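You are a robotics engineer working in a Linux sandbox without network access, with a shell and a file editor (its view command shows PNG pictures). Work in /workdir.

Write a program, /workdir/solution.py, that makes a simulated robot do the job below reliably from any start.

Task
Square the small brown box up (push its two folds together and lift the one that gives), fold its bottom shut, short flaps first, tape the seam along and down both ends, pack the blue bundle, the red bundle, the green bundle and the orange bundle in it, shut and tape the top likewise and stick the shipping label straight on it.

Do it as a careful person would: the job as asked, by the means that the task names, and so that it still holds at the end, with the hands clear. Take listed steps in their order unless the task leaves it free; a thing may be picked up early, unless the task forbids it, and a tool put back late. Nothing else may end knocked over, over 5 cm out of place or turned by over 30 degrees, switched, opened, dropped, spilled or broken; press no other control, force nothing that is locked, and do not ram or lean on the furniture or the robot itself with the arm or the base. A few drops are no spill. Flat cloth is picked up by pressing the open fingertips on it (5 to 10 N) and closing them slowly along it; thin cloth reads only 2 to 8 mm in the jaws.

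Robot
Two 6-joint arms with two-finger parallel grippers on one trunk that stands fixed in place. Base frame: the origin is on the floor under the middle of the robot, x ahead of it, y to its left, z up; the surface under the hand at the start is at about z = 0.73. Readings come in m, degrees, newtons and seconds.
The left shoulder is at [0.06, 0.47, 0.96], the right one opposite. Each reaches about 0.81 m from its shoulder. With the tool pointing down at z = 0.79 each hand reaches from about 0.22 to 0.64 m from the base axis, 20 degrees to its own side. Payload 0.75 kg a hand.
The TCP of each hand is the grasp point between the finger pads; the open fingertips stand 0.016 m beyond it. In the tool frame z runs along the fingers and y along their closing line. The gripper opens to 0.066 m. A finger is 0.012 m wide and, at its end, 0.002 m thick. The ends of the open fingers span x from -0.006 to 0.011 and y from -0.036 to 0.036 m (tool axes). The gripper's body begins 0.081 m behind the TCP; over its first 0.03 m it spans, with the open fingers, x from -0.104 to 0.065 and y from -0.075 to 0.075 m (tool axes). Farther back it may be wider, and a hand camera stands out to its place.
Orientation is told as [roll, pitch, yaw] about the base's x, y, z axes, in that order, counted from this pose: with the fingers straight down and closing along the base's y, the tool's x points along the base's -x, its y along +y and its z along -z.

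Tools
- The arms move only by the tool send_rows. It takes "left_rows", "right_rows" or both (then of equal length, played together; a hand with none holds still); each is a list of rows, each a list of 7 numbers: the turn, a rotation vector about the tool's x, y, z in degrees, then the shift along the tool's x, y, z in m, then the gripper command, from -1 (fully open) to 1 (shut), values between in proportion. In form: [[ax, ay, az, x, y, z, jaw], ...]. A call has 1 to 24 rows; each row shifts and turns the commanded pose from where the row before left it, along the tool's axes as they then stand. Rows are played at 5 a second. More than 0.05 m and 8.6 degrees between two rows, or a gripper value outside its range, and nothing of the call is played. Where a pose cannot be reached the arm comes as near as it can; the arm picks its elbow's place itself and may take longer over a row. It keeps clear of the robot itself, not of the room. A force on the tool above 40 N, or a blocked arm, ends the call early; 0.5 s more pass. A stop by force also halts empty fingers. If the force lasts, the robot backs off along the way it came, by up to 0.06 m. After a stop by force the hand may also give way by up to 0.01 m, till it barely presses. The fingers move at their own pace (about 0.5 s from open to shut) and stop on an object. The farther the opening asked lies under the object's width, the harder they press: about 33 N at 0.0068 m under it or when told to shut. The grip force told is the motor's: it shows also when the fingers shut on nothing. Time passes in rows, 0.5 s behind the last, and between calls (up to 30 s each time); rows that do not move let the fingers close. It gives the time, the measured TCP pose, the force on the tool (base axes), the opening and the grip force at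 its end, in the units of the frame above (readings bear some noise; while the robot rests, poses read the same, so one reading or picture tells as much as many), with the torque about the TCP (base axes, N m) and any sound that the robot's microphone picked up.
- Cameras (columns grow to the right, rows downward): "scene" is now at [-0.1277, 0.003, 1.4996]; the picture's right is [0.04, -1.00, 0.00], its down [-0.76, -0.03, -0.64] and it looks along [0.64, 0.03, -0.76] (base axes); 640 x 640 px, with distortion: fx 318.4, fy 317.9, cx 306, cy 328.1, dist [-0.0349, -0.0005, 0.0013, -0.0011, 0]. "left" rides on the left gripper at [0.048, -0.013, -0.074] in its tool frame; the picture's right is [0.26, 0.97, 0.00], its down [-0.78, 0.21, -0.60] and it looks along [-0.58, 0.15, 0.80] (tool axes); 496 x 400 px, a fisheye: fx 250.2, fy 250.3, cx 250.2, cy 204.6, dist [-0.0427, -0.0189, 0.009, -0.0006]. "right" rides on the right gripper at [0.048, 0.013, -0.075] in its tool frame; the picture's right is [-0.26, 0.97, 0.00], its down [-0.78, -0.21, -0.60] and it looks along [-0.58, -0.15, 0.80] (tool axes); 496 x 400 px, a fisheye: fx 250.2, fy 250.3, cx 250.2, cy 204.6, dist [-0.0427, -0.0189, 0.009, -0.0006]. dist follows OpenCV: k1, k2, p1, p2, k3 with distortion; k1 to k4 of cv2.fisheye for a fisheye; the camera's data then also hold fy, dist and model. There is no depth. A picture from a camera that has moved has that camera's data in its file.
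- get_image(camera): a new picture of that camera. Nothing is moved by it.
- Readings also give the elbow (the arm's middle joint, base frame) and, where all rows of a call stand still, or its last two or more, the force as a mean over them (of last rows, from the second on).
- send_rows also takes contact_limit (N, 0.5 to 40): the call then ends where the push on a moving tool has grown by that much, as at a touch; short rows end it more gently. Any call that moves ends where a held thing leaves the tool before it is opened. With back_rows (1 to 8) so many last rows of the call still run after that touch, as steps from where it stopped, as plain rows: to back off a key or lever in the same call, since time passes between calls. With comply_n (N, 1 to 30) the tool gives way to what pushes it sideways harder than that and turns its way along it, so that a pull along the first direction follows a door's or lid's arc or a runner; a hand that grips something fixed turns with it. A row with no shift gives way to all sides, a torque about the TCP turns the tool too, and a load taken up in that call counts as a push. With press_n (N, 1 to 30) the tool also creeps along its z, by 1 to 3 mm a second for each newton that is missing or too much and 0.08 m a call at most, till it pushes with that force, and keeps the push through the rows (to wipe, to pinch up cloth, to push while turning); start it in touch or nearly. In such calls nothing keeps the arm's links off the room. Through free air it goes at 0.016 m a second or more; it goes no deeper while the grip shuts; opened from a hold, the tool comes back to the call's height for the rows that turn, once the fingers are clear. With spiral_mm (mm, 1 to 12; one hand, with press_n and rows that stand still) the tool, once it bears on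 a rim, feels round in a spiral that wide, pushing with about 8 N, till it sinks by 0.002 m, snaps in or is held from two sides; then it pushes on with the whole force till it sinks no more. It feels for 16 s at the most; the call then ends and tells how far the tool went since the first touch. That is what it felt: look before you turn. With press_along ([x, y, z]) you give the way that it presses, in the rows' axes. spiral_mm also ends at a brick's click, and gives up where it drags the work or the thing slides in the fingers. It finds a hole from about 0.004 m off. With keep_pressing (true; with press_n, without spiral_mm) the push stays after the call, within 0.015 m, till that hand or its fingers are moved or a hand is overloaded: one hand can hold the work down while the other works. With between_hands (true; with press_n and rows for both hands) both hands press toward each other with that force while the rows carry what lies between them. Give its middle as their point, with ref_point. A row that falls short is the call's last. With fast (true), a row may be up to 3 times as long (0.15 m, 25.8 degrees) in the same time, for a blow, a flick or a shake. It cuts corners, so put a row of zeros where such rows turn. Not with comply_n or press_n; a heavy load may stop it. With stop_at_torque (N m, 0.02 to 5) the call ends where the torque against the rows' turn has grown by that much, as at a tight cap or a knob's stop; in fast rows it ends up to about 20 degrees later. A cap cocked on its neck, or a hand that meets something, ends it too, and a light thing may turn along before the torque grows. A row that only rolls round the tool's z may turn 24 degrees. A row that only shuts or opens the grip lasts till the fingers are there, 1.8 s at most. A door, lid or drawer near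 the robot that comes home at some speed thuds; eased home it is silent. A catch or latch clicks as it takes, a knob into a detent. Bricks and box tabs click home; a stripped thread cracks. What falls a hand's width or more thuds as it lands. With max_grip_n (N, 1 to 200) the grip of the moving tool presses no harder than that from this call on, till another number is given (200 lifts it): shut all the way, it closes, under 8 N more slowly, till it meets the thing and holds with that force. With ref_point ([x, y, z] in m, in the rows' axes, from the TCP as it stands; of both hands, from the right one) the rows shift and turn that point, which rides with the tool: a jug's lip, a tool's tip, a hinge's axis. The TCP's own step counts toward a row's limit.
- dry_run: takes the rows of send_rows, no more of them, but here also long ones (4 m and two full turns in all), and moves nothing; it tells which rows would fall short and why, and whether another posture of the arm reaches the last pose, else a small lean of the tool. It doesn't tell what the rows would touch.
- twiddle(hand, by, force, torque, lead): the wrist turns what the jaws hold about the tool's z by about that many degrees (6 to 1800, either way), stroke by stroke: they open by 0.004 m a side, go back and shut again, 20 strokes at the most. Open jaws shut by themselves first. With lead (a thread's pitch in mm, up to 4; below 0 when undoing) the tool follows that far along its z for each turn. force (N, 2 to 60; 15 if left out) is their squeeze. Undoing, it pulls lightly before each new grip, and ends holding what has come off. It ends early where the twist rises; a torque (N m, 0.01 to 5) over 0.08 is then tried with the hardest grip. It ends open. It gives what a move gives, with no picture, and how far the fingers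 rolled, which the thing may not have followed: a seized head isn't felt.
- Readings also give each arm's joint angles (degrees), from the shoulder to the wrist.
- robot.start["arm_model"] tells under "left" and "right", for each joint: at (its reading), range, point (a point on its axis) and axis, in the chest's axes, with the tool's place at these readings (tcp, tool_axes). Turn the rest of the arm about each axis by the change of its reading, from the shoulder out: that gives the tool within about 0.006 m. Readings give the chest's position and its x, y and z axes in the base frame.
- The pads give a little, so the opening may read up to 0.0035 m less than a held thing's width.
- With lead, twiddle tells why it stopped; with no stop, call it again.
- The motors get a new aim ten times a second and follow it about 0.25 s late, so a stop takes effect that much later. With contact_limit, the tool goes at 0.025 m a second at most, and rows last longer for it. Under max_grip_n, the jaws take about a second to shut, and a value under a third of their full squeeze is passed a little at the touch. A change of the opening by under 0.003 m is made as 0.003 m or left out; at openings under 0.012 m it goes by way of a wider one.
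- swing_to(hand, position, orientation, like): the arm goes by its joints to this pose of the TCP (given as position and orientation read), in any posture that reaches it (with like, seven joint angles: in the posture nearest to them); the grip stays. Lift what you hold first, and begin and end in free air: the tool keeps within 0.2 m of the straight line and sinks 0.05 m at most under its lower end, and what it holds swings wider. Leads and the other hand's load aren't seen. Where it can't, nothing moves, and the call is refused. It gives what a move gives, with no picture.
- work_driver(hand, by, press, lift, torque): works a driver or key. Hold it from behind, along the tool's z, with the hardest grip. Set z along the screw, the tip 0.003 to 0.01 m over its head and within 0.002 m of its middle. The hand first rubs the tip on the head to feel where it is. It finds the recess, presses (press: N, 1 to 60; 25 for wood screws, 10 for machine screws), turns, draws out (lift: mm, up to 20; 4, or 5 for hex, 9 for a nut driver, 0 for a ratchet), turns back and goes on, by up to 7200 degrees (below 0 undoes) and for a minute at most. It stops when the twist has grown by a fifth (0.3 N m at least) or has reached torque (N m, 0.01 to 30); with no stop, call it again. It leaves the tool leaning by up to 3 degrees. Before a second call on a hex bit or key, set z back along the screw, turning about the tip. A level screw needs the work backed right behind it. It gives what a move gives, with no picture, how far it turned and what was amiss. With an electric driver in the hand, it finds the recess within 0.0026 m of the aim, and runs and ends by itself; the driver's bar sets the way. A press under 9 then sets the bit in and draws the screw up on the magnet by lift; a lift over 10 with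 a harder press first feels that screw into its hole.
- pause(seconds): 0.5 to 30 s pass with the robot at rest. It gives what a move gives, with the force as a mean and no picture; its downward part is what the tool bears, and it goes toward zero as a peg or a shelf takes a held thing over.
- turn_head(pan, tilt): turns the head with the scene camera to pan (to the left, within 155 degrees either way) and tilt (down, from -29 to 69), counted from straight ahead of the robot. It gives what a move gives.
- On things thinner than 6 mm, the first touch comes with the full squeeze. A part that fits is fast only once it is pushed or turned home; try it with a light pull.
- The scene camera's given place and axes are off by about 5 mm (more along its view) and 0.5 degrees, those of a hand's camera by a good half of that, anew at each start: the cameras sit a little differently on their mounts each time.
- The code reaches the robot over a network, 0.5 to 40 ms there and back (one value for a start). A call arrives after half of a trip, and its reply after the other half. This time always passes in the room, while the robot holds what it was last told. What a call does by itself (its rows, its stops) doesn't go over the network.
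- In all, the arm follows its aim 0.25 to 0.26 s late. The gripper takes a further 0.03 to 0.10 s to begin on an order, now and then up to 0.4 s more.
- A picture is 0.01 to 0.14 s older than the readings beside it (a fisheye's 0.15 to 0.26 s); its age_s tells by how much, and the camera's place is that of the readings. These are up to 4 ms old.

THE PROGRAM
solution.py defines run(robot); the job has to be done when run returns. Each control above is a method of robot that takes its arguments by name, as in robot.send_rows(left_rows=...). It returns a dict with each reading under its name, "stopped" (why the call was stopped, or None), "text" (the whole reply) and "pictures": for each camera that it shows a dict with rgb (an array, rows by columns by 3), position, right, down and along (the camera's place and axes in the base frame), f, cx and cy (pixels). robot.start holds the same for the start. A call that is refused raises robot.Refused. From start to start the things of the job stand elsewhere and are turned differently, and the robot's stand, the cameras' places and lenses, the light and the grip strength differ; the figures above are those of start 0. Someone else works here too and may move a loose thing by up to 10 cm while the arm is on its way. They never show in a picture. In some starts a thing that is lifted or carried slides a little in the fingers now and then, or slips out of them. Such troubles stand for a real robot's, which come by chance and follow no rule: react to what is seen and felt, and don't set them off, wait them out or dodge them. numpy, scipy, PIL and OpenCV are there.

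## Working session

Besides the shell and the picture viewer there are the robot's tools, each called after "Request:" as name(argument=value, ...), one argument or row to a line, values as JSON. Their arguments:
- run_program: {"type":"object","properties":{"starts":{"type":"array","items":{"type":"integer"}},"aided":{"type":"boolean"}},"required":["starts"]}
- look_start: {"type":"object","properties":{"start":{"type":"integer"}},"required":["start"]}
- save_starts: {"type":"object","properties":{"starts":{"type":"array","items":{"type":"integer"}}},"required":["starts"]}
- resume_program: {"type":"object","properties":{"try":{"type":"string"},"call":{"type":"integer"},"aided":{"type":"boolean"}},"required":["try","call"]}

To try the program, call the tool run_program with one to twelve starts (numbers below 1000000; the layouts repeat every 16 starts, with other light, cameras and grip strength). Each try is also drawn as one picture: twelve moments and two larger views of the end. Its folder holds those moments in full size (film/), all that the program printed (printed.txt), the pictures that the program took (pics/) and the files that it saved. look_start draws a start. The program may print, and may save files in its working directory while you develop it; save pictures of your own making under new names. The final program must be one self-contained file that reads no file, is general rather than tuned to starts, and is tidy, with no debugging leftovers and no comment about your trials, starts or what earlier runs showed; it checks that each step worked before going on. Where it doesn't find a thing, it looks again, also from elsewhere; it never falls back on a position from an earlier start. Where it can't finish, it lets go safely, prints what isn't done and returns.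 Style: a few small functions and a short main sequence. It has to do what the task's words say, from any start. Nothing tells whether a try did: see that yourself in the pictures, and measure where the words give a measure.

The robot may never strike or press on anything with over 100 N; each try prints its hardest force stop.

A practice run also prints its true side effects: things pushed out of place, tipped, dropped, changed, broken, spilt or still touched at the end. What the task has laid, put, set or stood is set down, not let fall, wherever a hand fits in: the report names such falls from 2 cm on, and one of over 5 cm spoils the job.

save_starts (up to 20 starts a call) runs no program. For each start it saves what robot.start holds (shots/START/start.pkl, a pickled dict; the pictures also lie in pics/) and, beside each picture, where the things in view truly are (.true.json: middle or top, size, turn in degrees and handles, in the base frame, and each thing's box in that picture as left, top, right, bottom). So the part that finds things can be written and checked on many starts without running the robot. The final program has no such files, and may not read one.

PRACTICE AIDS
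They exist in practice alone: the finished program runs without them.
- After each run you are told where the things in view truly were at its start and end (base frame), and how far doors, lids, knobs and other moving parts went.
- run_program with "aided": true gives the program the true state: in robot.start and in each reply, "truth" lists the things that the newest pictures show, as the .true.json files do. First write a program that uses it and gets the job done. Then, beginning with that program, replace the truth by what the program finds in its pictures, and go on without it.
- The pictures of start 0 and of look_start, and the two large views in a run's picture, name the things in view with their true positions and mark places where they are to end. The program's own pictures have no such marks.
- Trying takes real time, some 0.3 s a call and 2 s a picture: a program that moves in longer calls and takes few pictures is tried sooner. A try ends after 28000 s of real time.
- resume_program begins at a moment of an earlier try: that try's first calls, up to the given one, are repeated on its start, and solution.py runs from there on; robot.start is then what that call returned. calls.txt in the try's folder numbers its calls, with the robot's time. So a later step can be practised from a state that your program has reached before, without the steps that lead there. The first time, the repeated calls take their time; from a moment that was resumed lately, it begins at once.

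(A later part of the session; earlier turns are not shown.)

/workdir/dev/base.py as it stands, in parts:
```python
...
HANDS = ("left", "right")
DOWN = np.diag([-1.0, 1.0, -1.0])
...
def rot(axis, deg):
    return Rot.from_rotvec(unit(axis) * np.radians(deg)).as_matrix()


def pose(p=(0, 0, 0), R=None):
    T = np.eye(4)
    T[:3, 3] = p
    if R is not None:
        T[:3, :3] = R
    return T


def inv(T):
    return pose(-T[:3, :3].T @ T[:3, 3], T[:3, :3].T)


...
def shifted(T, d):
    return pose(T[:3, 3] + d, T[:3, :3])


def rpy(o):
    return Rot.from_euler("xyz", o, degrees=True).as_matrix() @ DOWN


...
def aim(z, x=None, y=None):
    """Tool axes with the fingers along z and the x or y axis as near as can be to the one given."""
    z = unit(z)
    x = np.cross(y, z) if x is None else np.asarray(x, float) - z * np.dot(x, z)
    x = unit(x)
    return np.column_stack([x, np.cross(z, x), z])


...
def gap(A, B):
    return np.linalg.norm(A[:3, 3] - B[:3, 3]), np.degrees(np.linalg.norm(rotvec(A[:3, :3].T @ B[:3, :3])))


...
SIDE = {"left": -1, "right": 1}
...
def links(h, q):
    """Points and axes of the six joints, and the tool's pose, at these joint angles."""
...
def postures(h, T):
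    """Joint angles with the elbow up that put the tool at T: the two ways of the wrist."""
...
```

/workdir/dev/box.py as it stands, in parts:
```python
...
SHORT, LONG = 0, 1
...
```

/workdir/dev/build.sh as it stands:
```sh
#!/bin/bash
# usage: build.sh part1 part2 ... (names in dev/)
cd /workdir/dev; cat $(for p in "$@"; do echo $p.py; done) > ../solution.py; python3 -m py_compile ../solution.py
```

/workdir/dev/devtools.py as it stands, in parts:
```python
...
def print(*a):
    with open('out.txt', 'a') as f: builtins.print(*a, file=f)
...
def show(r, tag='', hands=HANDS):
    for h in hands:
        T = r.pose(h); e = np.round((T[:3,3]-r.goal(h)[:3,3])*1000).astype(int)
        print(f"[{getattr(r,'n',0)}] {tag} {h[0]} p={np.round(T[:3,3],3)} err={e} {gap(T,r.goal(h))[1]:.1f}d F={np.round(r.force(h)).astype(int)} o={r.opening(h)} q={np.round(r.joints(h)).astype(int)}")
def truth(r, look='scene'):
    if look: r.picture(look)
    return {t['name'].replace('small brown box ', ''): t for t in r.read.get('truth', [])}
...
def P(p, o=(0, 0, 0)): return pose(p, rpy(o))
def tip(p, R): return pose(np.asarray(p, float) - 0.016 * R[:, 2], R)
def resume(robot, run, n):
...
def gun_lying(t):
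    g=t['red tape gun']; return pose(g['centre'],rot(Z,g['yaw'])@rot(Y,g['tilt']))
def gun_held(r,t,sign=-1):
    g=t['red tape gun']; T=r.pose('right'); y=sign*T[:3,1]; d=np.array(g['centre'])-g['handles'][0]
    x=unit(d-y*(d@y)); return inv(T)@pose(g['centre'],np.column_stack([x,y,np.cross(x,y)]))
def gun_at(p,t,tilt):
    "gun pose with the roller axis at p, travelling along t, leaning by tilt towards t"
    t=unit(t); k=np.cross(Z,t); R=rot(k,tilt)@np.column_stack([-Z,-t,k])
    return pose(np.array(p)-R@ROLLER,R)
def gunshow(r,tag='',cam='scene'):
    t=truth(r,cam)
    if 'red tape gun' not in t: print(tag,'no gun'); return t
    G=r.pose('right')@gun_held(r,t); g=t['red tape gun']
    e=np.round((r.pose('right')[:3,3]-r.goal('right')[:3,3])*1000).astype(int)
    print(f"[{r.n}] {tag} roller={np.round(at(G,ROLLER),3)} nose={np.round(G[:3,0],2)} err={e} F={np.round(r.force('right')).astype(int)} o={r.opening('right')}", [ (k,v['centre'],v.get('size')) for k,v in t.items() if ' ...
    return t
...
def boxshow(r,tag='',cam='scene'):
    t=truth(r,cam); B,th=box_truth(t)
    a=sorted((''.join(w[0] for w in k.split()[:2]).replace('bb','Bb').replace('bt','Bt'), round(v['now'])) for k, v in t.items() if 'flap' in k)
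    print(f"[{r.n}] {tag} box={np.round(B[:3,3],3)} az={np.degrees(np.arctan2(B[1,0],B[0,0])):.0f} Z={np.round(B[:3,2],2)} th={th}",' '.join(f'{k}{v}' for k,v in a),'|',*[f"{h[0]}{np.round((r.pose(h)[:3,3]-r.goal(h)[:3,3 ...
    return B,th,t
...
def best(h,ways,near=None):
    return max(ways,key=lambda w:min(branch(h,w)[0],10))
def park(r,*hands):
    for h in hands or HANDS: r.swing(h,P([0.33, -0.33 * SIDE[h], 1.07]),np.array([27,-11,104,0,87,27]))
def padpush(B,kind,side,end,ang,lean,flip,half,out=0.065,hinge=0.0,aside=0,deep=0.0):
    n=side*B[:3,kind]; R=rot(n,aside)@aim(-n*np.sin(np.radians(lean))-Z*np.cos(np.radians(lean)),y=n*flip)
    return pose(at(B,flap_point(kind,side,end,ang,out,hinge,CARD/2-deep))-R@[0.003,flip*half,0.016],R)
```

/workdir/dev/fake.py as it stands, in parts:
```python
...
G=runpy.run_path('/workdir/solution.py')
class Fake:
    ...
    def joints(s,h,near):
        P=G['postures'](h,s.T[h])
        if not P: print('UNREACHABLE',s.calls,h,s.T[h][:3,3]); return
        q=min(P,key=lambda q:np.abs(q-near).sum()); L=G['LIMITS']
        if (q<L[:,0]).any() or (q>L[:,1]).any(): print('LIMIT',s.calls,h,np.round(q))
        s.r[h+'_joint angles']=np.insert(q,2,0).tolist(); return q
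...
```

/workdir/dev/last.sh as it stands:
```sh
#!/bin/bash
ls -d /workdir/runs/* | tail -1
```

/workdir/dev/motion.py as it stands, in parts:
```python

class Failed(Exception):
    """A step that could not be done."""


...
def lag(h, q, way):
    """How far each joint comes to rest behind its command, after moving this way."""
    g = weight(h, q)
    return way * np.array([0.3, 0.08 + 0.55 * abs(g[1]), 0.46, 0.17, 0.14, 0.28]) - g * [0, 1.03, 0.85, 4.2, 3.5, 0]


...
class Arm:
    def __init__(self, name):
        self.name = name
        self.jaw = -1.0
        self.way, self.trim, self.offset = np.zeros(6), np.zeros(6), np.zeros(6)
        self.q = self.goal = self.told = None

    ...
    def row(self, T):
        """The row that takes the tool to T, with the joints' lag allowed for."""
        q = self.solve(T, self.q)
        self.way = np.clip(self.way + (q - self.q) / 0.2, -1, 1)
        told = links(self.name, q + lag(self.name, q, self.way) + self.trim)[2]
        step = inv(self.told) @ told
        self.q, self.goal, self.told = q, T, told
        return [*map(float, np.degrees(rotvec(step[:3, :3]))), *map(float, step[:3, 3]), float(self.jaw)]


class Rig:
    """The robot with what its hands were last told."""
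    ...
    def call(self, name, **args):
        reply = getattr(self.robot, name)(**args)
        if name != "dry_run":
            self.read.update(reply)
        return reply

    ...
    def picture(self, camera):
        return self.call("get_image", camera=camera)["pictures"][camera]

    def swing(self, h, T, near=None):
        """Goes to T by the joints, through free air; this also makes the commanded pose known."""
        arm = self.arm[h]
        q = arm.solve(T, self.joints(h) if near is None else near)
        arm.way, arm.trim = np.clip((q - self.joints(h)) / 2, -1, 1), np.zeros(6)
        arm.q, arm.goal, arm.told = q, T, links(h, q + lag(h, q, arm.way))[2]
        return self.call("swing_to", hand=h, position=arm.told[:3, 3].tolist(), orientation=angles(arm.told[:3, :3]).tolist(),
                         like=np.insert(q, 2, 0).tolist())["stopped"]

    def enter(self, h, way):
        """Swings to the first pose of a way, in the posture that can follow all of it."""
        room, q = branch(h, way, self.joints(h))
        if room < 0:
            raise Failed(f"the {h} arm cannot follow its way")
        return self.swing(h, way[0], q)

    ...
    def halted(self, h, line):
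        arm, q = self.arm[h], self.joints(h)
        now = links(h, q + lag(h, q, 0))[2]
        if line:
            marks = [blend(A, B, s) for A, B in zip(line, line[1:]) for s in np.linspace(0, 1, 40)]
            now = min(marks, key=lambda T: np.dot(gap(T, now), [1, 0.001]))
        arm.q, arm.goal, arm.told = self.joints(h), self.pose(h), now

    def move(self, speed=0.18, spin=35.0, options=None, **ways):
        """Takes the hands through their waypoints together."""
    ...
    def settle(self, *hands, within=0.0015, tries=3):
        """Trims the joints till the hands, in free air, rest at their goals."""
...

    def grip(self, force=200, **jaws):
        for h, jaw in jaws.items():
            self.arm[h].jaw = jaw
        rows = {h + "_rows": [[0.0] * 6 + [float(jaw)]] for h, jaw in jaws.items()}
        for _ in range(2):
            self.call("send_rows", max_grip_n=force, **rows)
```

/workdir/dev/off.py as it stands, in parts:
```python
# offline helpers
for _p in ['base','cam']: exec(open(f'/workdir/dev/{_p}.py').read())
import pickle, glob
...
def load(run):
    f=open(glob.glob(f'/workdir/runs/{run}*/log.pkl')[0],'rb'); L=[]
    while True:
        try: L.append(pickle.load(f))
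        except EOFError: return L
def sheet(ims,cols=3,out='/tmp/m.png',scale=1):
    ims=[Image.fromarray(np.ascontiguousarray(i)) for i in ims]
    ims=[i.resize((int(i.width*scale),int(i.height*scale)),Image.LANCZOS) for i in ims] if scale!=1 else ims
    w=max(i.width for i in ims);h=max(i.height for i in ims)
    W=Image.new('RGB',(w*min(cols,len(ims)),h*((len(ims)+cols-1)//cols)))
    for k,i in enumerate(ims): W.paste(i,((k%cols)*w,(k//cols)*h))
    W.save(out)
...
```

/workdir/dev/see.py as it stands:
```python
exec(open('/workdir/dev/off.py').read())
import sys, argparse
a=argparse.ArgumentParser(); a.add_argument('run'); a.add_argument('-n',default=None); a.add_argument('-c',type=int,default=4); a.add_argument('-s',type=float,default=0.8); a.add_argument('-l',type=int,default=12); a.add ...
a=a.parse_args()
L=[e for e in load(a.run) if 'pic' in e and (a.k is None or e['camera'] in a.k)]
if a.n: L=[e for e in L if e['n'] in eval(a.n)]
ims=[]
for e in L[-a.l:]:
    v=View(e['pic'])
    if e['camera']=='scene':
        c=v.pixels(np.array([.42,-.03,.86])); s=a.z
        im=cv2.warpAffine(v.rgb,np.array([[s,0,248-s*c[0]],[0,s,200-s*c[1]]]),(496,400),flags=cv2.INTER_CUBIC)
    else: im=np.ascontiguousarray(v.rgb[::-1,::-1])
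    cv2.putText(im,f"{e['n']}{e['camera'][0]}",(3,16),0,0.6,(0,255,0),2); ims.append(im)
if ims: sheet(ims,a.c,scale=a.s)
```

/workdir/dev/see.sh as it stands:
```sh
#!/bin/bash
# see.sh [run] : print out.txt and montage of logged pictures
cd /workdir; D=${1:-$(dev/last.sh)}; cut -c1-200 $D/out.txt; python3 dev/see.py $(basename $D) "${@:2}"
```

```bash
cd /workdir; sed -i "s/for _p in \['base','cam'\]/for _p in ['base','motion','box','cam']/" dev/off.py; python3 /tmp/stiff.py
```

```text
405
0 0 deg/Nm -0.715  grav 0.00  c 0.04 rms 0.500 range [-1.7  5.7] K=80 Nm/rad
0 1 deg/Nm -0.285  grav -0.05  c -0.93 rms 0.613 range [-2.7  1.3] K=201 Nm/rad
0 2 deg/Nm -0.244  grav -0.63  c -0.28 rms 0.343 range [-1.9  0.7] K=235 Nm/rad
0 3 deg/Nm -0.813  grav -1.36  c -0.00 rms 0.436 range [-1.1  3.1] K=70 Nm/rad
0 4 deg/Nm -0.113  grav -4.38  c -0.05 rms 0.413 range [-1.5  0.7] K=508 Nm/rad
0 5 deg/Nm -2.131  grav 0.00  c 0.04 rms 0.424 range [-1.5  1.1] K=27 Nm/rad
1 0 deg/Nm -0.705  grav 0.00  c 0.04 rms 0.423 range [-0.9  5.4] K=81 Nm/rad
1 1 deg/Nm -0.196  grav 0.64  c -1.68 rms 0.636 range [-2.5  1.1] K=292 Nm/rad
1 2 deg/Nm -0.246  grav -1.28  c 0.28 rms 0.381 range [-2.   0.6] K=232 Nm/rad
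1 3 deg/Nm -0.847  grav -8.26  c 0.09 rms 0.441 range [-0.6  3.3] K=68 Nm/rad
1 4 deg/Nm -0.096  grav -2.39  c -0.13 rms 0.585 range [-1.9  0.7] K=598 Nm/rad
1 5 deg/Nm -3.163  grav 0.00  c -0.05 rms 0.380 range [-1.2  0.8] K=18 Nm/rad
```

```bash
cd /workdir; cat > /tmp/s2.py <<'E'
exec(open('/workdir/dev/off.py').read())
L=load('037')
for e in L:
    if e['n']<213 or e['name']!='send_rows': continue
    for h in HANDS:
        a=e['arm'][h]; rd=e['read']; T=pose(rd[h+'_position'],rpy(rd[h+'_orientation'])); c=np.delete(rd[h+'_joint angles'],2)
        q=min(postures(h,T),key=lambda q:np.abs(q-c).sum()); qt=min(postures(h,a['told']),key=lambda q:np.abs(q-c).sum())
        pts,ax,TT=links(h,q); F=np.array(rd[h+'_contact_force']); M=np.array(rd[h+'_wrist_torque'])
        tau=np.einsum('ij,ij->i',ax,np.cross(TT[:3,3]-pts,F)+M)
        print(e['n'],h[0],'dq',np.round(qt-q,2),'tau',np.round(tau,2),'F',F,'M',M)
E
python3 /tmp/s2.py
```

```text
215 l dq [ 0.11 -2.58  0.58  0.09 -0.71 -0.26] tau [-1.05 -0.63 -3.38 -0.01 -3.14  0.09] F [ 10.8 -12.    2.6] M [0.09 0.05 0.08]
215 r dq [ 0.19 -0.31 -0.14  0.03 -0.03  0.46] tau [-0.28 -0.97 -1.05 -0.17 -0.2  -0.08] F [1.3 0.4 2.7] M [-0.09  0.11  0.09]
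217 l dq [-0.14 -0.27 -0.61  0.54  0.17 -0.25] tau [ 0.42 -1.54 -0.85  0.24 -0.09  0.05] F [-1.  -0.1  2.5] M [ 0.03 -0.09  0.1 ]
217 r dq [ 0.33 -1.54 -0.04 -0.37 -0.53  0.53] tau [ 0.25 -0.24 -2.23  0.03 -1.31  0.01] F [3.5 6.2 1.7] M [-0.09  0.12  0.  ]
219 l dq [ 0.63 -0.27 -0.55  0.98  0.14 -0.35] tau [-0.68 -1.73 -0.43 -0.16  0.42  0.08] F [-1.3  3.4  2.7] M [ 0.12 -0.09  0.13]
219 r dq [ 0.14 -1.28 -0.19 -0.27 -0.69  0.21] tau [ 0.   -0.67 -2.01 -0.12 -0.9  -0.07] F [3.  4.2 2.7] M [-0.2   0.17  0.06]
221 l dq [ 1.31 -0.35  0.06  1.31 -0.36 -0.79] tau [-2.3  -2.46 -1.16 -0.48  0.03  0.06] F [1.7 4.  4.2] M [ 0.2  -0.07  0.09]
221 r dq [ 0.09 -0.64 -0.44 -0.33 -0.57  0.15] tau [-0.07 -1.82 -2.06 -0.13 -0.46 -0.04] F [1.3 1.5 5. ] M [-0.25  0.23  0.03]
223 l dq [ 2.23  0.11 -0.98  1.23  0.73  0.19] tau [-3.49 -2.45 -1.5  -0.79 -0.46 -0.03] F [4.  4.2 4.1] M [ 0.18 -0.23  0.09]
223 r dq [ 0.01  0.32 -0.08  0.02 -0.64 -0.15] tau [ 0.23 -3.74 -2.13 -0.09  0.05 -0.06] F [-2.3 -2.6  8.5] M [-0.27  0.23  0.04]
225 l dq [ 2.67 -0.01 -0.07  1.45  0.19 -0.21] tau [-3.49 -3.4  -1.84 -0.63 -0.27 -0.02] F [3.4 5.1 5.8] M [ 0.3  -0.21  0.07]
225 r dq [ 0.03  0.2  -0.13 -0.57 -0.98  0.68] tau [-0.1  -3.18 -1.68 -0.12  0.13 -0.01] F [-1.7 -2.7  7.3] M [-0.29  0.23 -0.03]
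227 l dq [ 2.98  0.57  0.3   0.85  0.25 -0.46] tau [-4.2  -6.15 -4.26  0.19 -1.19  0.09] F [ 6.9  2.2 11.1] M [ 0.48 -0.08  0.04]
227 r dq [ 0.03  0.07 -0.01 -0.63 -0.62  0.56] tau [-0.28 -2.74 -1.4  -0.2   0.09 -0.04] F [-1.2 -2.6  6.3] M [-0.29  0.14 -0.04]
229 l dq [ 1.27  0.17  0.28 -0.24  0.06 -0.53] tau [ 0.46 -1.52 -0.64  0.23  0.21  0.03] F [-1.3  0.5  2.7] M [ 0.18 -0.07  0.04]
229 r dq [-0.3  -0.03 -0.04 -0.29 -0.08  0.69] tau [-0.32 -1.88 -1.93 -0.27 -0.47 -0.05] F [1.4 0.9 4.2] M [-0.15  0.02 -0.01]
231 l dq [ 0.25 -0.03  0.35  0.06 -0.39 -0.75] tau [-1.39 -5.41 -3.77  0.87 -0.84  0.15] F [ 3.5 -1.5  9.7] M [ 0.39 -0.01  0.06]
231 r dq [-0.19  0.03  0.09 -0.29 -0.04  0.5 ] tau [ 0.09 -3.04 -3.34 -0.21 -1.    0.02] F [1.6 2.7 6.7] M [-0.14  0.15 -0.02]
234 l dq [ 0.37 -0.39 -1.3  -0.02  0.08  0.26] tau [ 0.78  1.58  3.43 -0.39  3.18 -0.1 ] F [-9.6 12.2 -5.2] M [-0.09 -0.05 -0.07]
234 r dq [-0.18 -1.35 -1.11 -0.2  -0.08  0.17] tau [0.1  1.38 1.75 0.18 0.58 0.05] F [-1.4 -1.5 -3.7] M [ 0.1  -0.05 -0.04]
```

```bash
cd /workdir
python3 - <<'E'
s=open('dev/motion.py').read()
s=s.replace("self.way, self.trim, self.offset = np.zeros(6), np.zeros(6), np.zeros(6)","self.way, self.trim, self.lead, self.offset = np.zeros((4, 6))")
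s=s.replace("""        told = links(self.name, q + lag(self.name, q, self.way) + self.trim)[2]
""","""        self.lead = self.lead + np.clip(self.trim - self.lead, -1, 1)
        told = links(self.name, q + lag(self.name, q, self.way) + self.lead)[2]
""")
s=s.replace("arm.way, arm.trim = np.clip((q - self.joints(h)) / 2, -1, 1), np.zeros(6)","arm.way, arm.trim, arm.lead = np.clip((q - self.joints(h)) / 2, -1, 1), np.zeros(6), np.zeros(6)")
s=s.replace("""        arm.q, arm.goal, arm.told = self.joints(h), self.pose(h), now
""","""        arm.q, arm.goal, arm.told = self.joints(h), self.pose(h), now
        arm.trim, arm.lead = np.zeros(6), np.zeros(6)
""")
s=s.replace("""    def grip(self""","""    def insist(self, *hands, gain=0.8):
        \"\"\"Makes up for the joints' give under a load, from the next move on.\"\"\"
        for h in hands:
            arm = self.arm[h]
            arm.trim = np.clip(arm.trim + gain * (arm.q - self.joints(h)), -MOST_LEAD, MOST_LEAD)

    def relax(self, *hands):
        for h in hands:
            self.arm[h].trim = np.zeros(6)

    def grip(self""")
s=s.replace('''class Failed(Exception):''','''MOST_LEAD = np.array([4.0, 1.2, 1.2, 2.5, 1.5, 1.0])


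class Failed(Exception):''')
open('dev/motion.py','w').write(s)
E
cat > dev/e19.py <<'E'
def run(robot):
    r = resume(robot,'037',212)
    B,th,t=boxshow(r); B=pose([*B[:2,3],0.873],aim(-Z,x=B[:3,0]))
    r.grip(left=-0.05,right=-0.05)
    steps=[(-10,15,.0175),(3,20,.0175),(8,22,.0175),(13,24,.0175),(20,26,.0175),(28,28,.0175),(38,32,.0175),(50,36,.0175),(62,40,.0175),(70,40,.0175),(72,40,.004),(85,38,.004),(96,36,.004)]
    W={}
    for h in HANDS:
        s=-SIDE[h]
        def way(flip,k):
            w=[padpush(B,LONG,s,-1,a,l,flip,half,out=0.06,hinge=0.0,aside=k) for a,l,half in steps]
            return [shifted(w[0],[0,0,0.05])]+w
        W[h]=best(h,[way(f,k) for k in (0,10,-10,20,-20,30,-30) for f in (1,-1)])
        r.enter(h,W[h]); show(r,'',[h])
    for i in range(1,len(steps)+1):
        for h in HANDS: r.arm[h].jaw=1-steps[i-1][2]/0.0165
        r.move(speed=0.04,**{h:W[h][i] for h in HANDS}); boxshow(r,str(steps[i-1]))
        if i<len(steps)-1: r.insist(*HANDS)
        print('    ',*[np.round(r.arm[h].trim,1) for h in HANDS])
    r.call('pause',seconds=20); r.relax(*HANDS)
    r.move(speed=0.06,**{h:[shifted(w[-1],[0,0,0.07])] for h,w in W.items()}); boxshow(r,'free')
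    park(r); boxshow(r)
E
dev/build.sh base motion box devtools e19; python3 dev/fake.py 037 212
```

```text
dry ok: calls 37 time 43
```

Request:
resume_program(
  try="037_start15",
  call=212,
  aided=true,
)

```text
start 15: the program ran to its end; ended at 248 s after 37 calls; force stops 0; side effects: none; picture: runs/038_start15/film.png
truly, at the start (base frame, m): small brown box middle [0.446, 0.022, 0.732], turned -90.0 degrees; blue bundle middle [0.291, 0.351, 0.78], turned -101.0 degrees; small brown box inside top [0.391, 0.022, 0.816], turned -90.0 degrees; red bundle middle [0.411, 0.281, 0.78], turned -86.0 degrees; green bundle middle [0.484, 0.33, 0.78], turned -79.0 degrees; orange bundle middle [0.586, 0.354, 0.78], turned 112.0 degrees; shipping label middle [0.521, -0.34, 0.805], turned -90.0 degrees; small brown box left bottom flap middle [0.347, 0.05, 0.739], turned to 0.0 degrees (shut 90.0, open 0.0); small brown box front bottom flap middle [0.343, 0.022, 0.732], turned to 0.0 degrees (shut 90.0, open 0.0); small brown box left wall middle [0.446, 0.05, 0.739], turned to 2.0 degrees (shut 90.0, open 0.0); small brown box back bottom flap middle [0.343, -0.142, 0.741], turned to 0.0 degrees (shut 90.0, open 0.0); small brown box back wall middle [0.446, -0.142, 0.741], turned to 178.0 degrees (shut 90.0, open 0.0); small brown box left top flap middle [0.545, 0.05, 0.739], turned to 0.0 degrees (shut 90.0, open 0.0); small brown box front top flap middle [0.549, 0.022, 0.732], turned to 0.0 degrees (shut 90.0, open 0.0); small brown box back top flap middle [0.549, -0.142, 0.741], turned to 0.0 degrees (shut 90.0, open 0.0); leaflet middle [0.735, -0.06, 0.863], turned -90.0 degrees
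truly, at the end (base frame, m): small brown box middle [0.295, -0.119, 0.874], turned -45.0 degrees; blue bundle middle [0.291, 0.351, 0.78], turned -101.0 degrees; small brown box inside top [0.355, -0.06, 0.929], turned -45.0 degrees; red bundle middle [0.401, 0.338, 0.78], turned -85.0 degrees; green bundle middle [0.484, 0.33, 0.78], turned -79.0 degrees; orange bundle middle [0.586, 0.354, 0.78], turned 112.0 degrees; shipping label middle [0.521, -0.34, 0.805], turned -90.0 degrees; small brown box front bottom flap middle [0.319, -0.096, 0.96], turned to 53.4 degrees (shut 90.0, open 0.0); small brown box right bottom flap middle [0.407, -0.111, 0.929], turned to 91.7 degrees (shut 90.0, open 0.0); small brown box right wall middle [0.436, -0.141, 0.874], turned to 87.7 degrees (shut 90.0, open 0.0); small brown box back bottom flap middle [0.395, -0.029, 0.96], turned to 53.4 degrees (shut 90.0, open 0.0); small brown box left bottom flap middle [0.306, -0.014, 0.929], turned to 92.4 degrees (shut 90.0, open 0.0); small brown box right top flap middle [0.436, -0.141, 0.775], turned to -0.0 degrees (shut 90.0, open 0.0); small brown box front top flap middle [0.296, -0.119, 0.771], turned to 1.1 degrees (shut 90.0, open 0.0); label feeder middle [0.547, -0.34, 0.767], turned -90.0 degrees; red tape gun middle [0.45, -0.493, 0.759], turned 5.0 degrees
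truly, parts that move: small brown box left bottom flap turns from 90 (shut) to 0 (open) degrees: 0 at the start, 0 to 151.7 on the way, 92.4 at the end; small brown box front bottom flap turns from 90 (shut) to 0 (open) degrees: 0 at the start, -1.4 to 90.4 on the way, 53.4 at the end; small brown box left wall turns from 90 (shut) to 0 (open) degrees: 2 at the start, 2 to 91.2 on the way, 87.7 at the end; small brown box back bottom flap turns from 90 (shut) to 0 (open) degrees: 0 at the start, 0 to 90.3 on the way, 53.4 at the end; small brown box back wall turns from 90 (shut) to 0 (open) degrees: 178 at the start, 88.8 to 178 on the way, 92.3 at the end; small brown box left top flap turns from 90 (shut) to 0 (open) degrees: 0 at the start, 0 to 0 on the way, 0 at the end; small brown box front top flap turns from 90 (shut) to 0 (open) degrees: 0 at the start, 0 to 5.3 on the way, 1.1 at the end; small brown box back top flap turns from 90 (shut) to 0 (open) degrees: 0 at the start, -0.8 to 3.4 on the way, 2 at the end
```

```bash
cd /workdir; dev/see.sh "" -l 15 -s 0.6 -c 5
```

```text
[213]  box=[ 0.357 -0.064  0.874] az=132 Z=[-0. -0. -1.] th=90.1 Bb2 fb-1 ft2 lb92 rb92 rt0 | l[0 0 0] r[0 1 0]
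[216]  l p=[ 0.415 -0.005  1.064] err=[-1 -1  1] 0.2d F=[-10  11  -6] o=0.0343 q=[48 40 32 15 88  0]
[217]  r p=[ 0.293 -0.118  1.063] err=[0 0 1] 0.2d F=[-4 -6 -3] o=0.0343 q=[ 58   2  88  -4  75 -73]
[219] (-10, 15, 0.0175) box=[ 0.357 -0.063  0.874] az=133 Z=[ 0.  0. -1.] th=90.1 Bb2 Bt-1 fb-1 ft2 lb92 rb92 | l[-2 -1  1] r[ 0 -1  1]
     [-0.1  0.1  0.  -0.2 -0.1  0. ] [-0.1  0.2 -0.2  0.2  0.2 -0. ]
[221] (3, 20, 0.0175) box=[ 0.359 -0.061  0.874] az=134 Z=[-0. -0. -1.] th=88.9 Bb2 Bt0 fb-1 ft1 lb92 rb92 | l[ 2  3 -1] r[ 0 -1  0]
     [ 0.   0.3 -0.4  0.1  0.   0.1] [-0.1  0.1 -0.1  0.3 -0.1 -0.3]
[223] (8, 22, 0.0175) box=[ 0.361 -0.06   0.874] az=134 Z=[ 0.  0. -1.] th=87.7 Bb2 Bt0 fb2 ft1 lb92 rb92 | l[ 5  4 -1] r[-1  0  0]
     [ 0.4  0.4 -0.6  0.5  0.2 -0.1] [-0.   0.1 -0.1  0.  -0.2 -0.1]
[225] (13, 24, 0.0175) box=[ 0.362 -0.06   0.874] az=134 Z=[ 0.  0. -1.] th=87.7 Bb6 Bt0 fb6 ft1 lb92 rb92 | l[ 6  5 -2] r[-1  0  1]
     [ 1.   0.4 -0.8  0.6  0.3 -0.2] [-0.1  0.3 -0.  -0.1 -0.5 -0. ]
[227] (20, 26, 0.0175) box=[ 0.363 -0.06   0.874] az=133 Z=[ 0.  0. -1.] th=87.7 Bb10 Bt0 fb12 ft1 lb92 rb92 | l[10  5  0] r[-2 -1  2]
     [ 1.7  0.3 -0.7  0.9  0.5  0.1] [-0.2  0.6 -0.  -0.3 -0.8  0.2]
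[229] (28, 28, 0.0175) box=[ 0.361 -0.062  0.874] az=133 Z=[ 0.  0. -1.] th=87.7 Bb16 Bt0 fb26 ft2 lb92 rb92 | l[10  5  1] r[0 1 2]
     [ 2.5  0.  -0.1  1.   0.3  0.1] [-0.3  0.7 -0.1 -0.1 -0.5  0. ]
[231] (38, 32, 0.0175) box=[ 0.358 -0.064  0.874] az=133 Z=[ 0.  0. -1.] th=87.8 Bb27 Bt0 fb41 ft5 lb92 rb92 | l[5 3 3] r[-1  1 -1]
     [2.9 0.2 0.1 1.3 0.4 0. ] [-0.5  0.6  0.1 -0.1 -0.7 -0.1]
[233] (50, 36, 0.0175) box=[ 0.356 -0.064  0.874] az=134 Z=[ 0.  0. -1.] th=88.0 Bb46 Bt0 fb57 ft5 lb92 rb92 | l[0 0 1] r[-2  2 -3]
     [3.  0.3 0.  0.8 0.4 0.3] [-0.6  0.2  0.1 -0.5 -0.6  0.1]
[235] (62, 40, 0.0175) box=[ 0.355 -0.064  0.874] az=134 Z=[ 0.  0. -1.] th=88.0 Bb60 Bt0 fb67 ft5 lb92 rb92 | l[-3 -2  3] r[0 2 1]
     [2.8 0.3 0.2 0.5 0.3 0.1] [-0.7  0.2  0.2 -0.4 -0.4  0.2]
[237] (70, 40, 0.0175) box=[ 0.355 -0.064  0.874] az=134 Z=[ 0.  0. -1.] th=88.0 Bb71 Bt0 fb74 ft5 lb92 rb92 | l[-4 -3  1] r[-1  2  2]
     [2.4 0.3 0.1 0.2 0.4 0.2] [-0.9  0.4 -0.   0.2  0.2 -0.3]
[239] (72, 40, 0.004) box=[ 0.353 -0.065  0.874] az=135 Z=[-0. -0. -1.] th=88.1 Bb75 Bt0 fb73 ft4 lb92 rb92 | l[-19 -11   2] r[4 2 7]
     [ 0.9  0.4  0.1 -0.5  0.2 -0.1] [-0.6  0.6  0.4  0.4  0.5 -0.3]
[241] (85, 38, 0.004) box=[ 0.354 -0.065  0.874] az=135 Z=[ 0.  0. -1.] th=87.8 Bb87 Bt0 fb90 ft4 lb92 rb92 | l[-18 -11   0] r[3 0 0]
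     [ 0.9  0.4  0.1 -0.5  0.2 -0.1] [-0.6  0.6  0.4  0.4  0.5 -0.3]
[243] (96, 36, 0.004) box=[ 0.357 -0.062  0.874] az=135 Z=[ 0.  0. -1.] th=87.8 Bb90 Bt3 fb90 ft1 lb92 rb92 | l[-14  -8   8] r[ 6  2 10]
     [ 0.9  0.4  0.1 -0.5  0.2 -0.1] [-0.6  0.6  0.4  0.4  0.5 -0.3]
[246] free box=[ 0.357 -0.062  0.874] az=135 Z=[-0. -0. -1.] th=87.7 Bb53 Bt2 fb53 ft1 lb92 rb92 | l[-4 -2  3] r[ 3 -2 -1]
[249]  box=[ 0.357 -0.062  0.874] az=135 Z=[ 0.  0. -1.] th=87.7 Bb53 fb53 ft1 lb92 rb92 rt0 | l[0 1 0] r[-1  1  0]
```

View /tmp/m.png

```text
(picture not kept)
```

```bash
cd /workdir
python3 - <<'E'
exec(open('/workdir/dev/off.py').read())
for run in ['018','019','020','021','024']:
    L=load(run); print(run,[(e['n'],e['camera'][0]) for e in L if 'pic' in e])
E
ls pics | head; ls runs/021*/
```

```text
018 [(7, 'r'), (10, 'r'), (13, 'r'), (18, 'r'), (20, 'r'), (22, 'r'), (27, 's'), (31, 'l'), (35, 'l'), (39, 'l'), (42, 'l')]
019 [(49, 's'), (52, 'l'), (55, 'l'), (61, 'l'), (67, 'l')]
020 [(7, 'r'), (13, 'r'), (17, 'r'), (23, 'r'), (27, 'r'), (34, 'r'), (38, 'r'), (46, 'r'), (50, 'r')]
021 [(4, 'r'), (8, 'r'), (12, 'r'), (15, 's')]
024 [(16, 's'), (23, 's'), (24, 'l'), (26, 's'), (27, 'l'), (32, 's'), (33, 'l'), (35, 's'), (36, 'l')]
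calls.txt
film
film.png
log.pkl
out.txt
pics
printed.txt
solution.py
```

```bash
cd /workdir; python3 - <<'E'
exec(open('/workdir/dev/off.py').read())
L={e['n']:e for e in load('018') if 'pic' in e}; M={e['n']:e for e in load('019') if 'pic' in e}; N={e['n']:e for e in load('021') if 'pic' in e}
sheet([N[4]['pic']['rgb'],L[31]['pic']['rgb'],L[35]['pic']['rgb'],L[39]['pic']['rgb'],M[52]['pic']['rgb'],M[61]['pic']['rgb']],3,scale=1.2)
E
```

```text
(no output)
```

View /tmp/m.png

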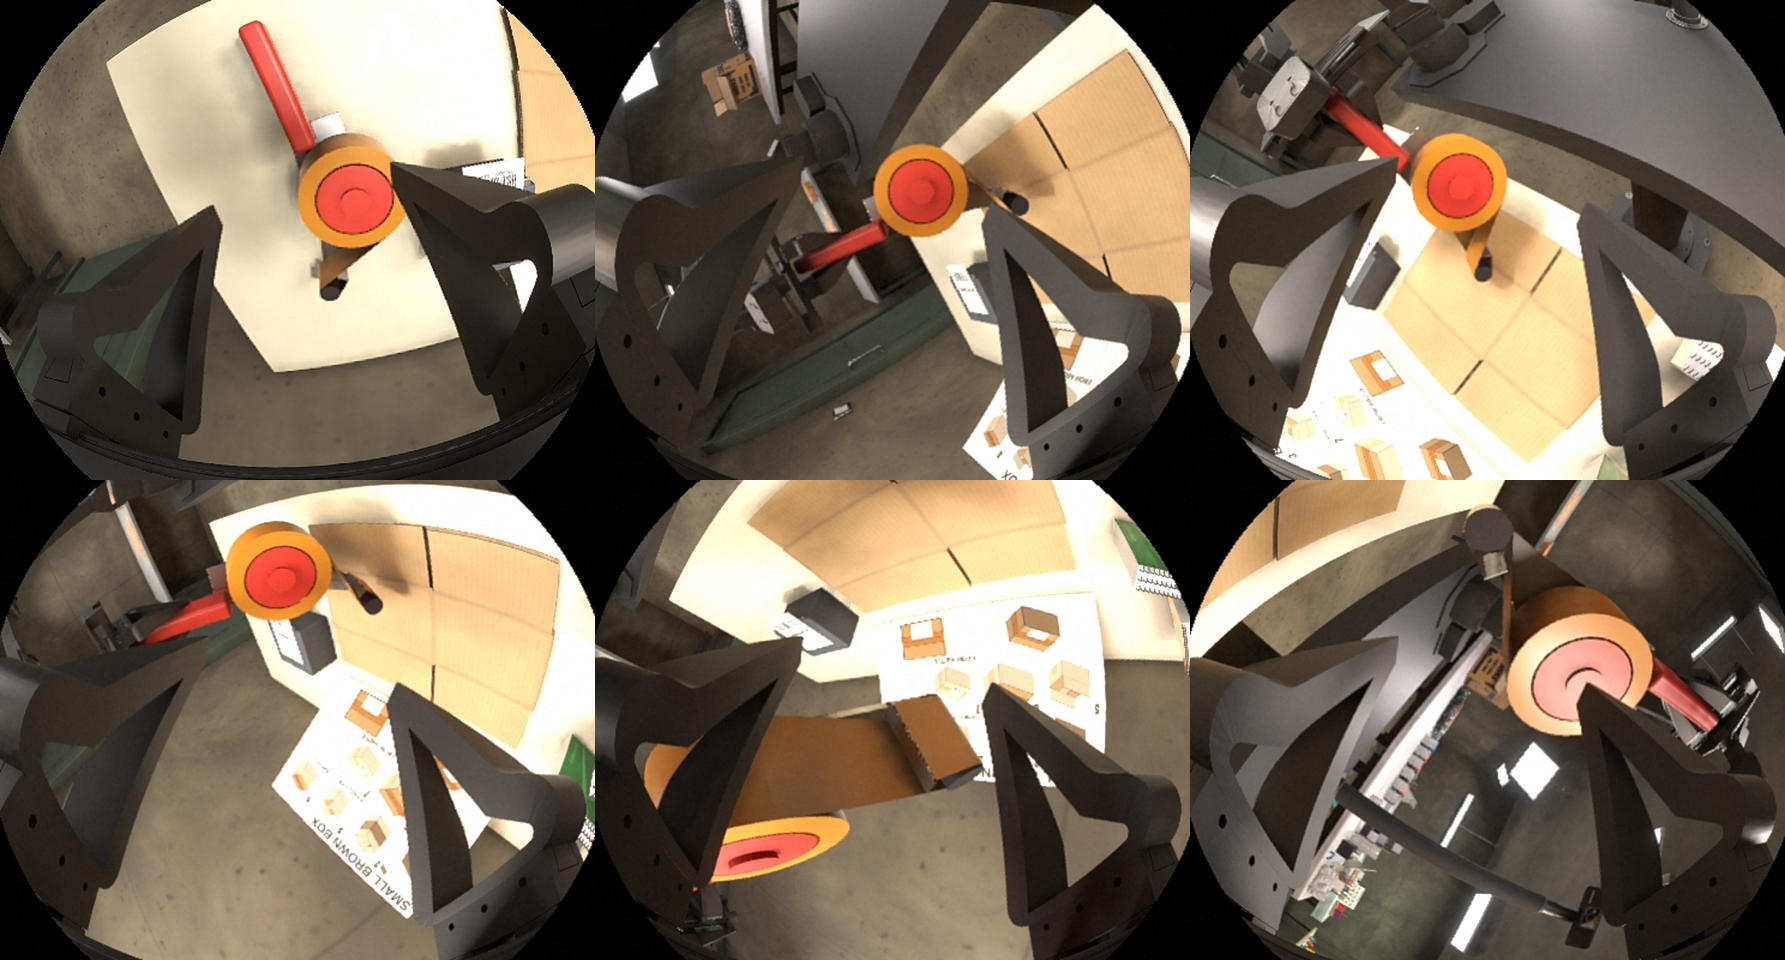

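```bash
cd /workdir; cat > dev/e20.py <<'E'
def run(robot):
    r = resume(robot,'038',249)
    B,th,t=boxshow(r); B=pose([*B[:2,3],0.873],aim(-Z,x=B[:3,0])); d=B[:3,0]
    r.grip(left=-1,right=-1)
    r.move(right=P([0.40,-0.50,0.95])); r.settle('right'); G=gun_lying(truth(r,'right'))
    T=G@pose([-.046,-.017,-.004],rot(Y,-42)@rot(Z,180)@DOWN)
    r.swing('right',shifted(T,[0,0,0.07]),np.array([0,20,140,160,40,0])); r.move(right=T,speed=0.06); r.settle('right')
    r.grip(right=1); show(r,'',['right'])
    r.move(right=shifted(T,[0,0,0.07]),speed=0.05); r.call('pause',seconds=1); t=truth(r,'right'); show(r,'',['right'])
    H=gun_held(r,t); r.mem={'B':B}
    r.move(right=shifted(T,[0.03,0,0.28])); show(r,'',['right'])
    top=0.936; c=np.array([*B[:2,3],top])
    way=[gun_at(c-0.16*d+[0,0,z],d,-15)@inv(H) for z in (0.0,-0.055)]+[gun_at(c+x*d+[0,0,.01],d,-15)@inv(H) for x in (-.12,0,.1)]
    r.enter('right',way); show(r,'',['right']); t=gunshow(r); H2=gun_held(r,t); print(H2, gap(H,H2)); r.mem['H']=H2
    R=aim(-Z*np.cos(np.radians(25))-d*np.sin(np.radians(25)),x=d)
    way=[tip(c+0.085*d+[0,0,z],R) for z in (0.08,0.045,0.02,-0.012)]
    r.enter('left',way); r.settle('left'); show(r,'',['left'])
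    for T in way[1:]: r.move(left=T,speed=0.04); boxshow(r)
    show(r,'',['left']); r.picture('left')
E
dev/build.sh base motion box devtools e20; python3 dev/fake.py 038 249
```

```text
dry ok: calls 32 time 29
```

Request:
resume_program(
  try="038_start15",
  call=249,
  aided=true,
)

```text
start 15: the program ran to its end; ended at 279 s after 28 calls; force stops 0; side effects: ship back bottom is still touched; ship front bottom is still touched; ship gun is still touched; picture: runs/039_start15/film.png
truly, at the start (base frame, m): small brown box middle [0.446, 0.022, 0.732], turned -90.0 degrees; blue bundle middle [0.291, 0.351, 0.78], turned -101.0 degrees; small brown box inside top [0.391, 0.022, 0.816], turned -90.0 degrees; red bundle middle [0.411, 0.281, 0.78], turned -86.0 degrees; green bundle middle [0.484, 0.33, 0.78], turned -79.0 degrees; orange bundle middle [0.586, 0.354, 0.78], turned 112.0 degrees; shipping label middle [0.521, -0.34, 0.805], turned -90.0 degrees; small brown box left bottom flap middle [0.347, 0.05, 0.739], turned to 0.0 degrees (shut 90.0, open 0.0); small brown box front bottom flap middle [0.343, 0.022, 0.732], turned to 0.0 degrees (shut 90.0, open 0.0); small brown box left wall middle [0.446, 0.05, 0.739], turned to 2.0 degrees (shut 90.0, open 0.0); small brown box back bottom flap middle [0.343, -0.142, 0.741], turned to 0.0 degrees (shut 90.0, open 0.0); small brown box back wall middle [0.446, -0.142, 0.741], turned to 178.0 degrees (shut 90.0, open 0.0); small brown box left top flap middle [0.545, 0.05, 0.739], turned to 0.0 degrees (shut 90.0, open 0.0); small brown box front top flap middle [0.549, 0.022, 0.732], turned to 0.0 degrees (shut 90.0, open 0.0); small brown box back top flap middle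 [0.549, -0.142, 0.741], turned to 0.0 degrees (shut 90.0, open 0.0); leaflet middle [0.735, -0.06, 0.863], turned -90.0 degrees
truly, at the end (base frame, m): small brown box middle [0.295, -0.12, 0.874], turned -45.0 degrees; blue bundle middle [0.291, 0.351, 0.78], turned -101.0 degrees; small brown box inside top [0.355, -0.061, 0.929], turned -45.0 degrees; red bundle middle [0.401, 0.338, 0.78], turned -85.0 degrees; green bundle middle [0.484, 0.33, 0.78], turned -79.0 degrees; orange bundle middle [0.586, 0.354, 0.78], turned 112.0 degrees; shipping label middle [0.521, -0.34, 0.805], turned -90.0 degrees; small brown box left bottom flap middle [0.307, -0.015, 0.929], turned to 92.4 degrees (shut 90.0, open 0.0); red tape gun middle [0.527, -0.225, 1.059], turned 139.0 degrees; small brown box left wall middle [0.278, 0.016, 0.874], turned to 87.7 degrees (shut 90.0, open 0.0); small brown box back bottom flap middle [0.39, -0.035, 0.935], turned to 89.5 degrees (shut 90.0, open 0.0); small brown box front bottom flap middle [0.325, -0.091, 0.934], turned to 90.3 degrees (shut 90.0, open 0.0); small brown box back wall middle [0.419, -0.006, 0.874], turned to 92.3 degrees (shut 90.0, open 0.0); small brown box right bottom flap middle [0.408, -0.111, 0.929], turned to 91.7 degrees (shut 90.0, open 0.0); small brown box left top flap middle [0.278, 0.016, 0.775], turned to 0.0 degrees (shut 90.0, open 0.0); small brown box right wall middle [0.436, -0.142, 0.874], turned to 87.7 degrees (shut 90.0, open 0.0)
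truly, parts that move: small brown box left bottom flap turns from 90 (shut) to 0 (open) degrees: 0 at the start, 0 to 92.5 on the way, 92.4 at the end; small brown box front bottom flap turns from 90 (shut) to 0 (open) degrees: 0 at the start, -1.4 to 90.4 on the way, 90.3 at the end; small brown box left wall turns from 90 (shut) to 0 (open) degrees: 2 at the start, 2 to 90.1 on the way, 87.7 at the end; small brown box back bottom flap turns from 90 (shut) to 0 (open) degrees: 0 at the start, 0 to 90.3 on the way, 89.5 at the end; small brown box back wall turns from 90 (shut) to 0 (open) degrees: 178 at the start, 89.9 to 178 on the way, 92.3 at the end; small brown box left top flap turns from 90 (shut) to 0 (open) degrees: 0 at the start, 0 to 0 on the way, 0 at the end; small brown box front top flap turns from 90 (shut) to 0 (open) degrees: 0 at the start, 0 to 5.3 on the way, 1.1 at the end; small brown box back top flap turns from 90 (shut) to 0 (open) degrees: 0 at the start, -0.8 to 3.4 on the way, 1.8 at the end
```

```bash
cd /workdir; dev/see.sh "" -l 8 -s 0.7 -c 4
```

```text
[250]  box=[ 0.357 -0.062  0.874] az=135 Z=[ 0.  0. -1.] th=87.7 Bb53 fb53 ft1 lb92 rb92 rt0 | l[0 1 0] r[0 1 0]
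[262]  r p=[ 0.407 -0.514  0.755] err=[1 0 0] 0.5d F=[-4  2  4] o=0.0221 q=[-15  26 147 157  36   3]
[265]  r p=[ 0.4   -0.513  0.819] err=[-5  1 -6] 1.3d F=[  2  -2 -11] o=0.0217 q=[-15   8 149 141  21  22]
[266]  r p=[ 0.434 -0.514  1.026] err=[-2  0 -9] 1.4d F=[ 1 -1 -9] o=0.0217 q=[-13 -18 125  20  36 149]
[267]  r p=[ 0.523 -0.221  1.103] err=[-4  4 -7] 1.3d F=[-10  -1  -8] o=0.0217 q=[ 18  10  81  35  58 -32]
[268]  roller=[ 0.463 -0.167  0.936] nose=[-0.21  0.16 -0.96] err=[-4  4 -7] F=[-10  -1  -8] o=0.0217 []
[[ 0.7141  0.      0.7     0.0292]
 [ 0.     -1.      0.     -0.016 ]
 [ 0.7    -0.     -0.7141  0.0302]
 [ 0.      0.      0.      1.    ]] (np.float64(0.009878496723747607), np.float64(0.5526612787047461))
[270]  l p=[0.292 0.003 1.031] err=[0 0 1] 0.4d F=[-3  8 -3] o=0.0658 q=[ 67  17  77 -10  64  25]
[272]  box=[ 0.357 -0.062  0.874] az=135 Z=[-0. -0. -1.] th=87.7 Bb53 Bt2 fb56 lb92 lt0 rb92 | l[ 1 -2  3] r[-3  4 -7]
[274]  box=[ 0.357 -0.062  0.874] az=135 Z=[-0. -0. -1.] th=87.7 Bb62 fb71 lb92 lt0 rb92 | l[ 1 -2  6] r[-3  4 -7]
[276]  box=[ 0.357 -0.063  0.874] az=135 Z=[-0. -0. -1.] th=87.7 Bb90 fb90 lb92 lt0 rb92 | l[ 3 -4 17] r[-3  4 -6]
[276]  l p=[ 0.295 -0.001  0.955] err=[ 3 -4 17] 2.0d F=[-2  2 15] o=0.0651 q=[ 67  19  89 -13  48  28]
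```

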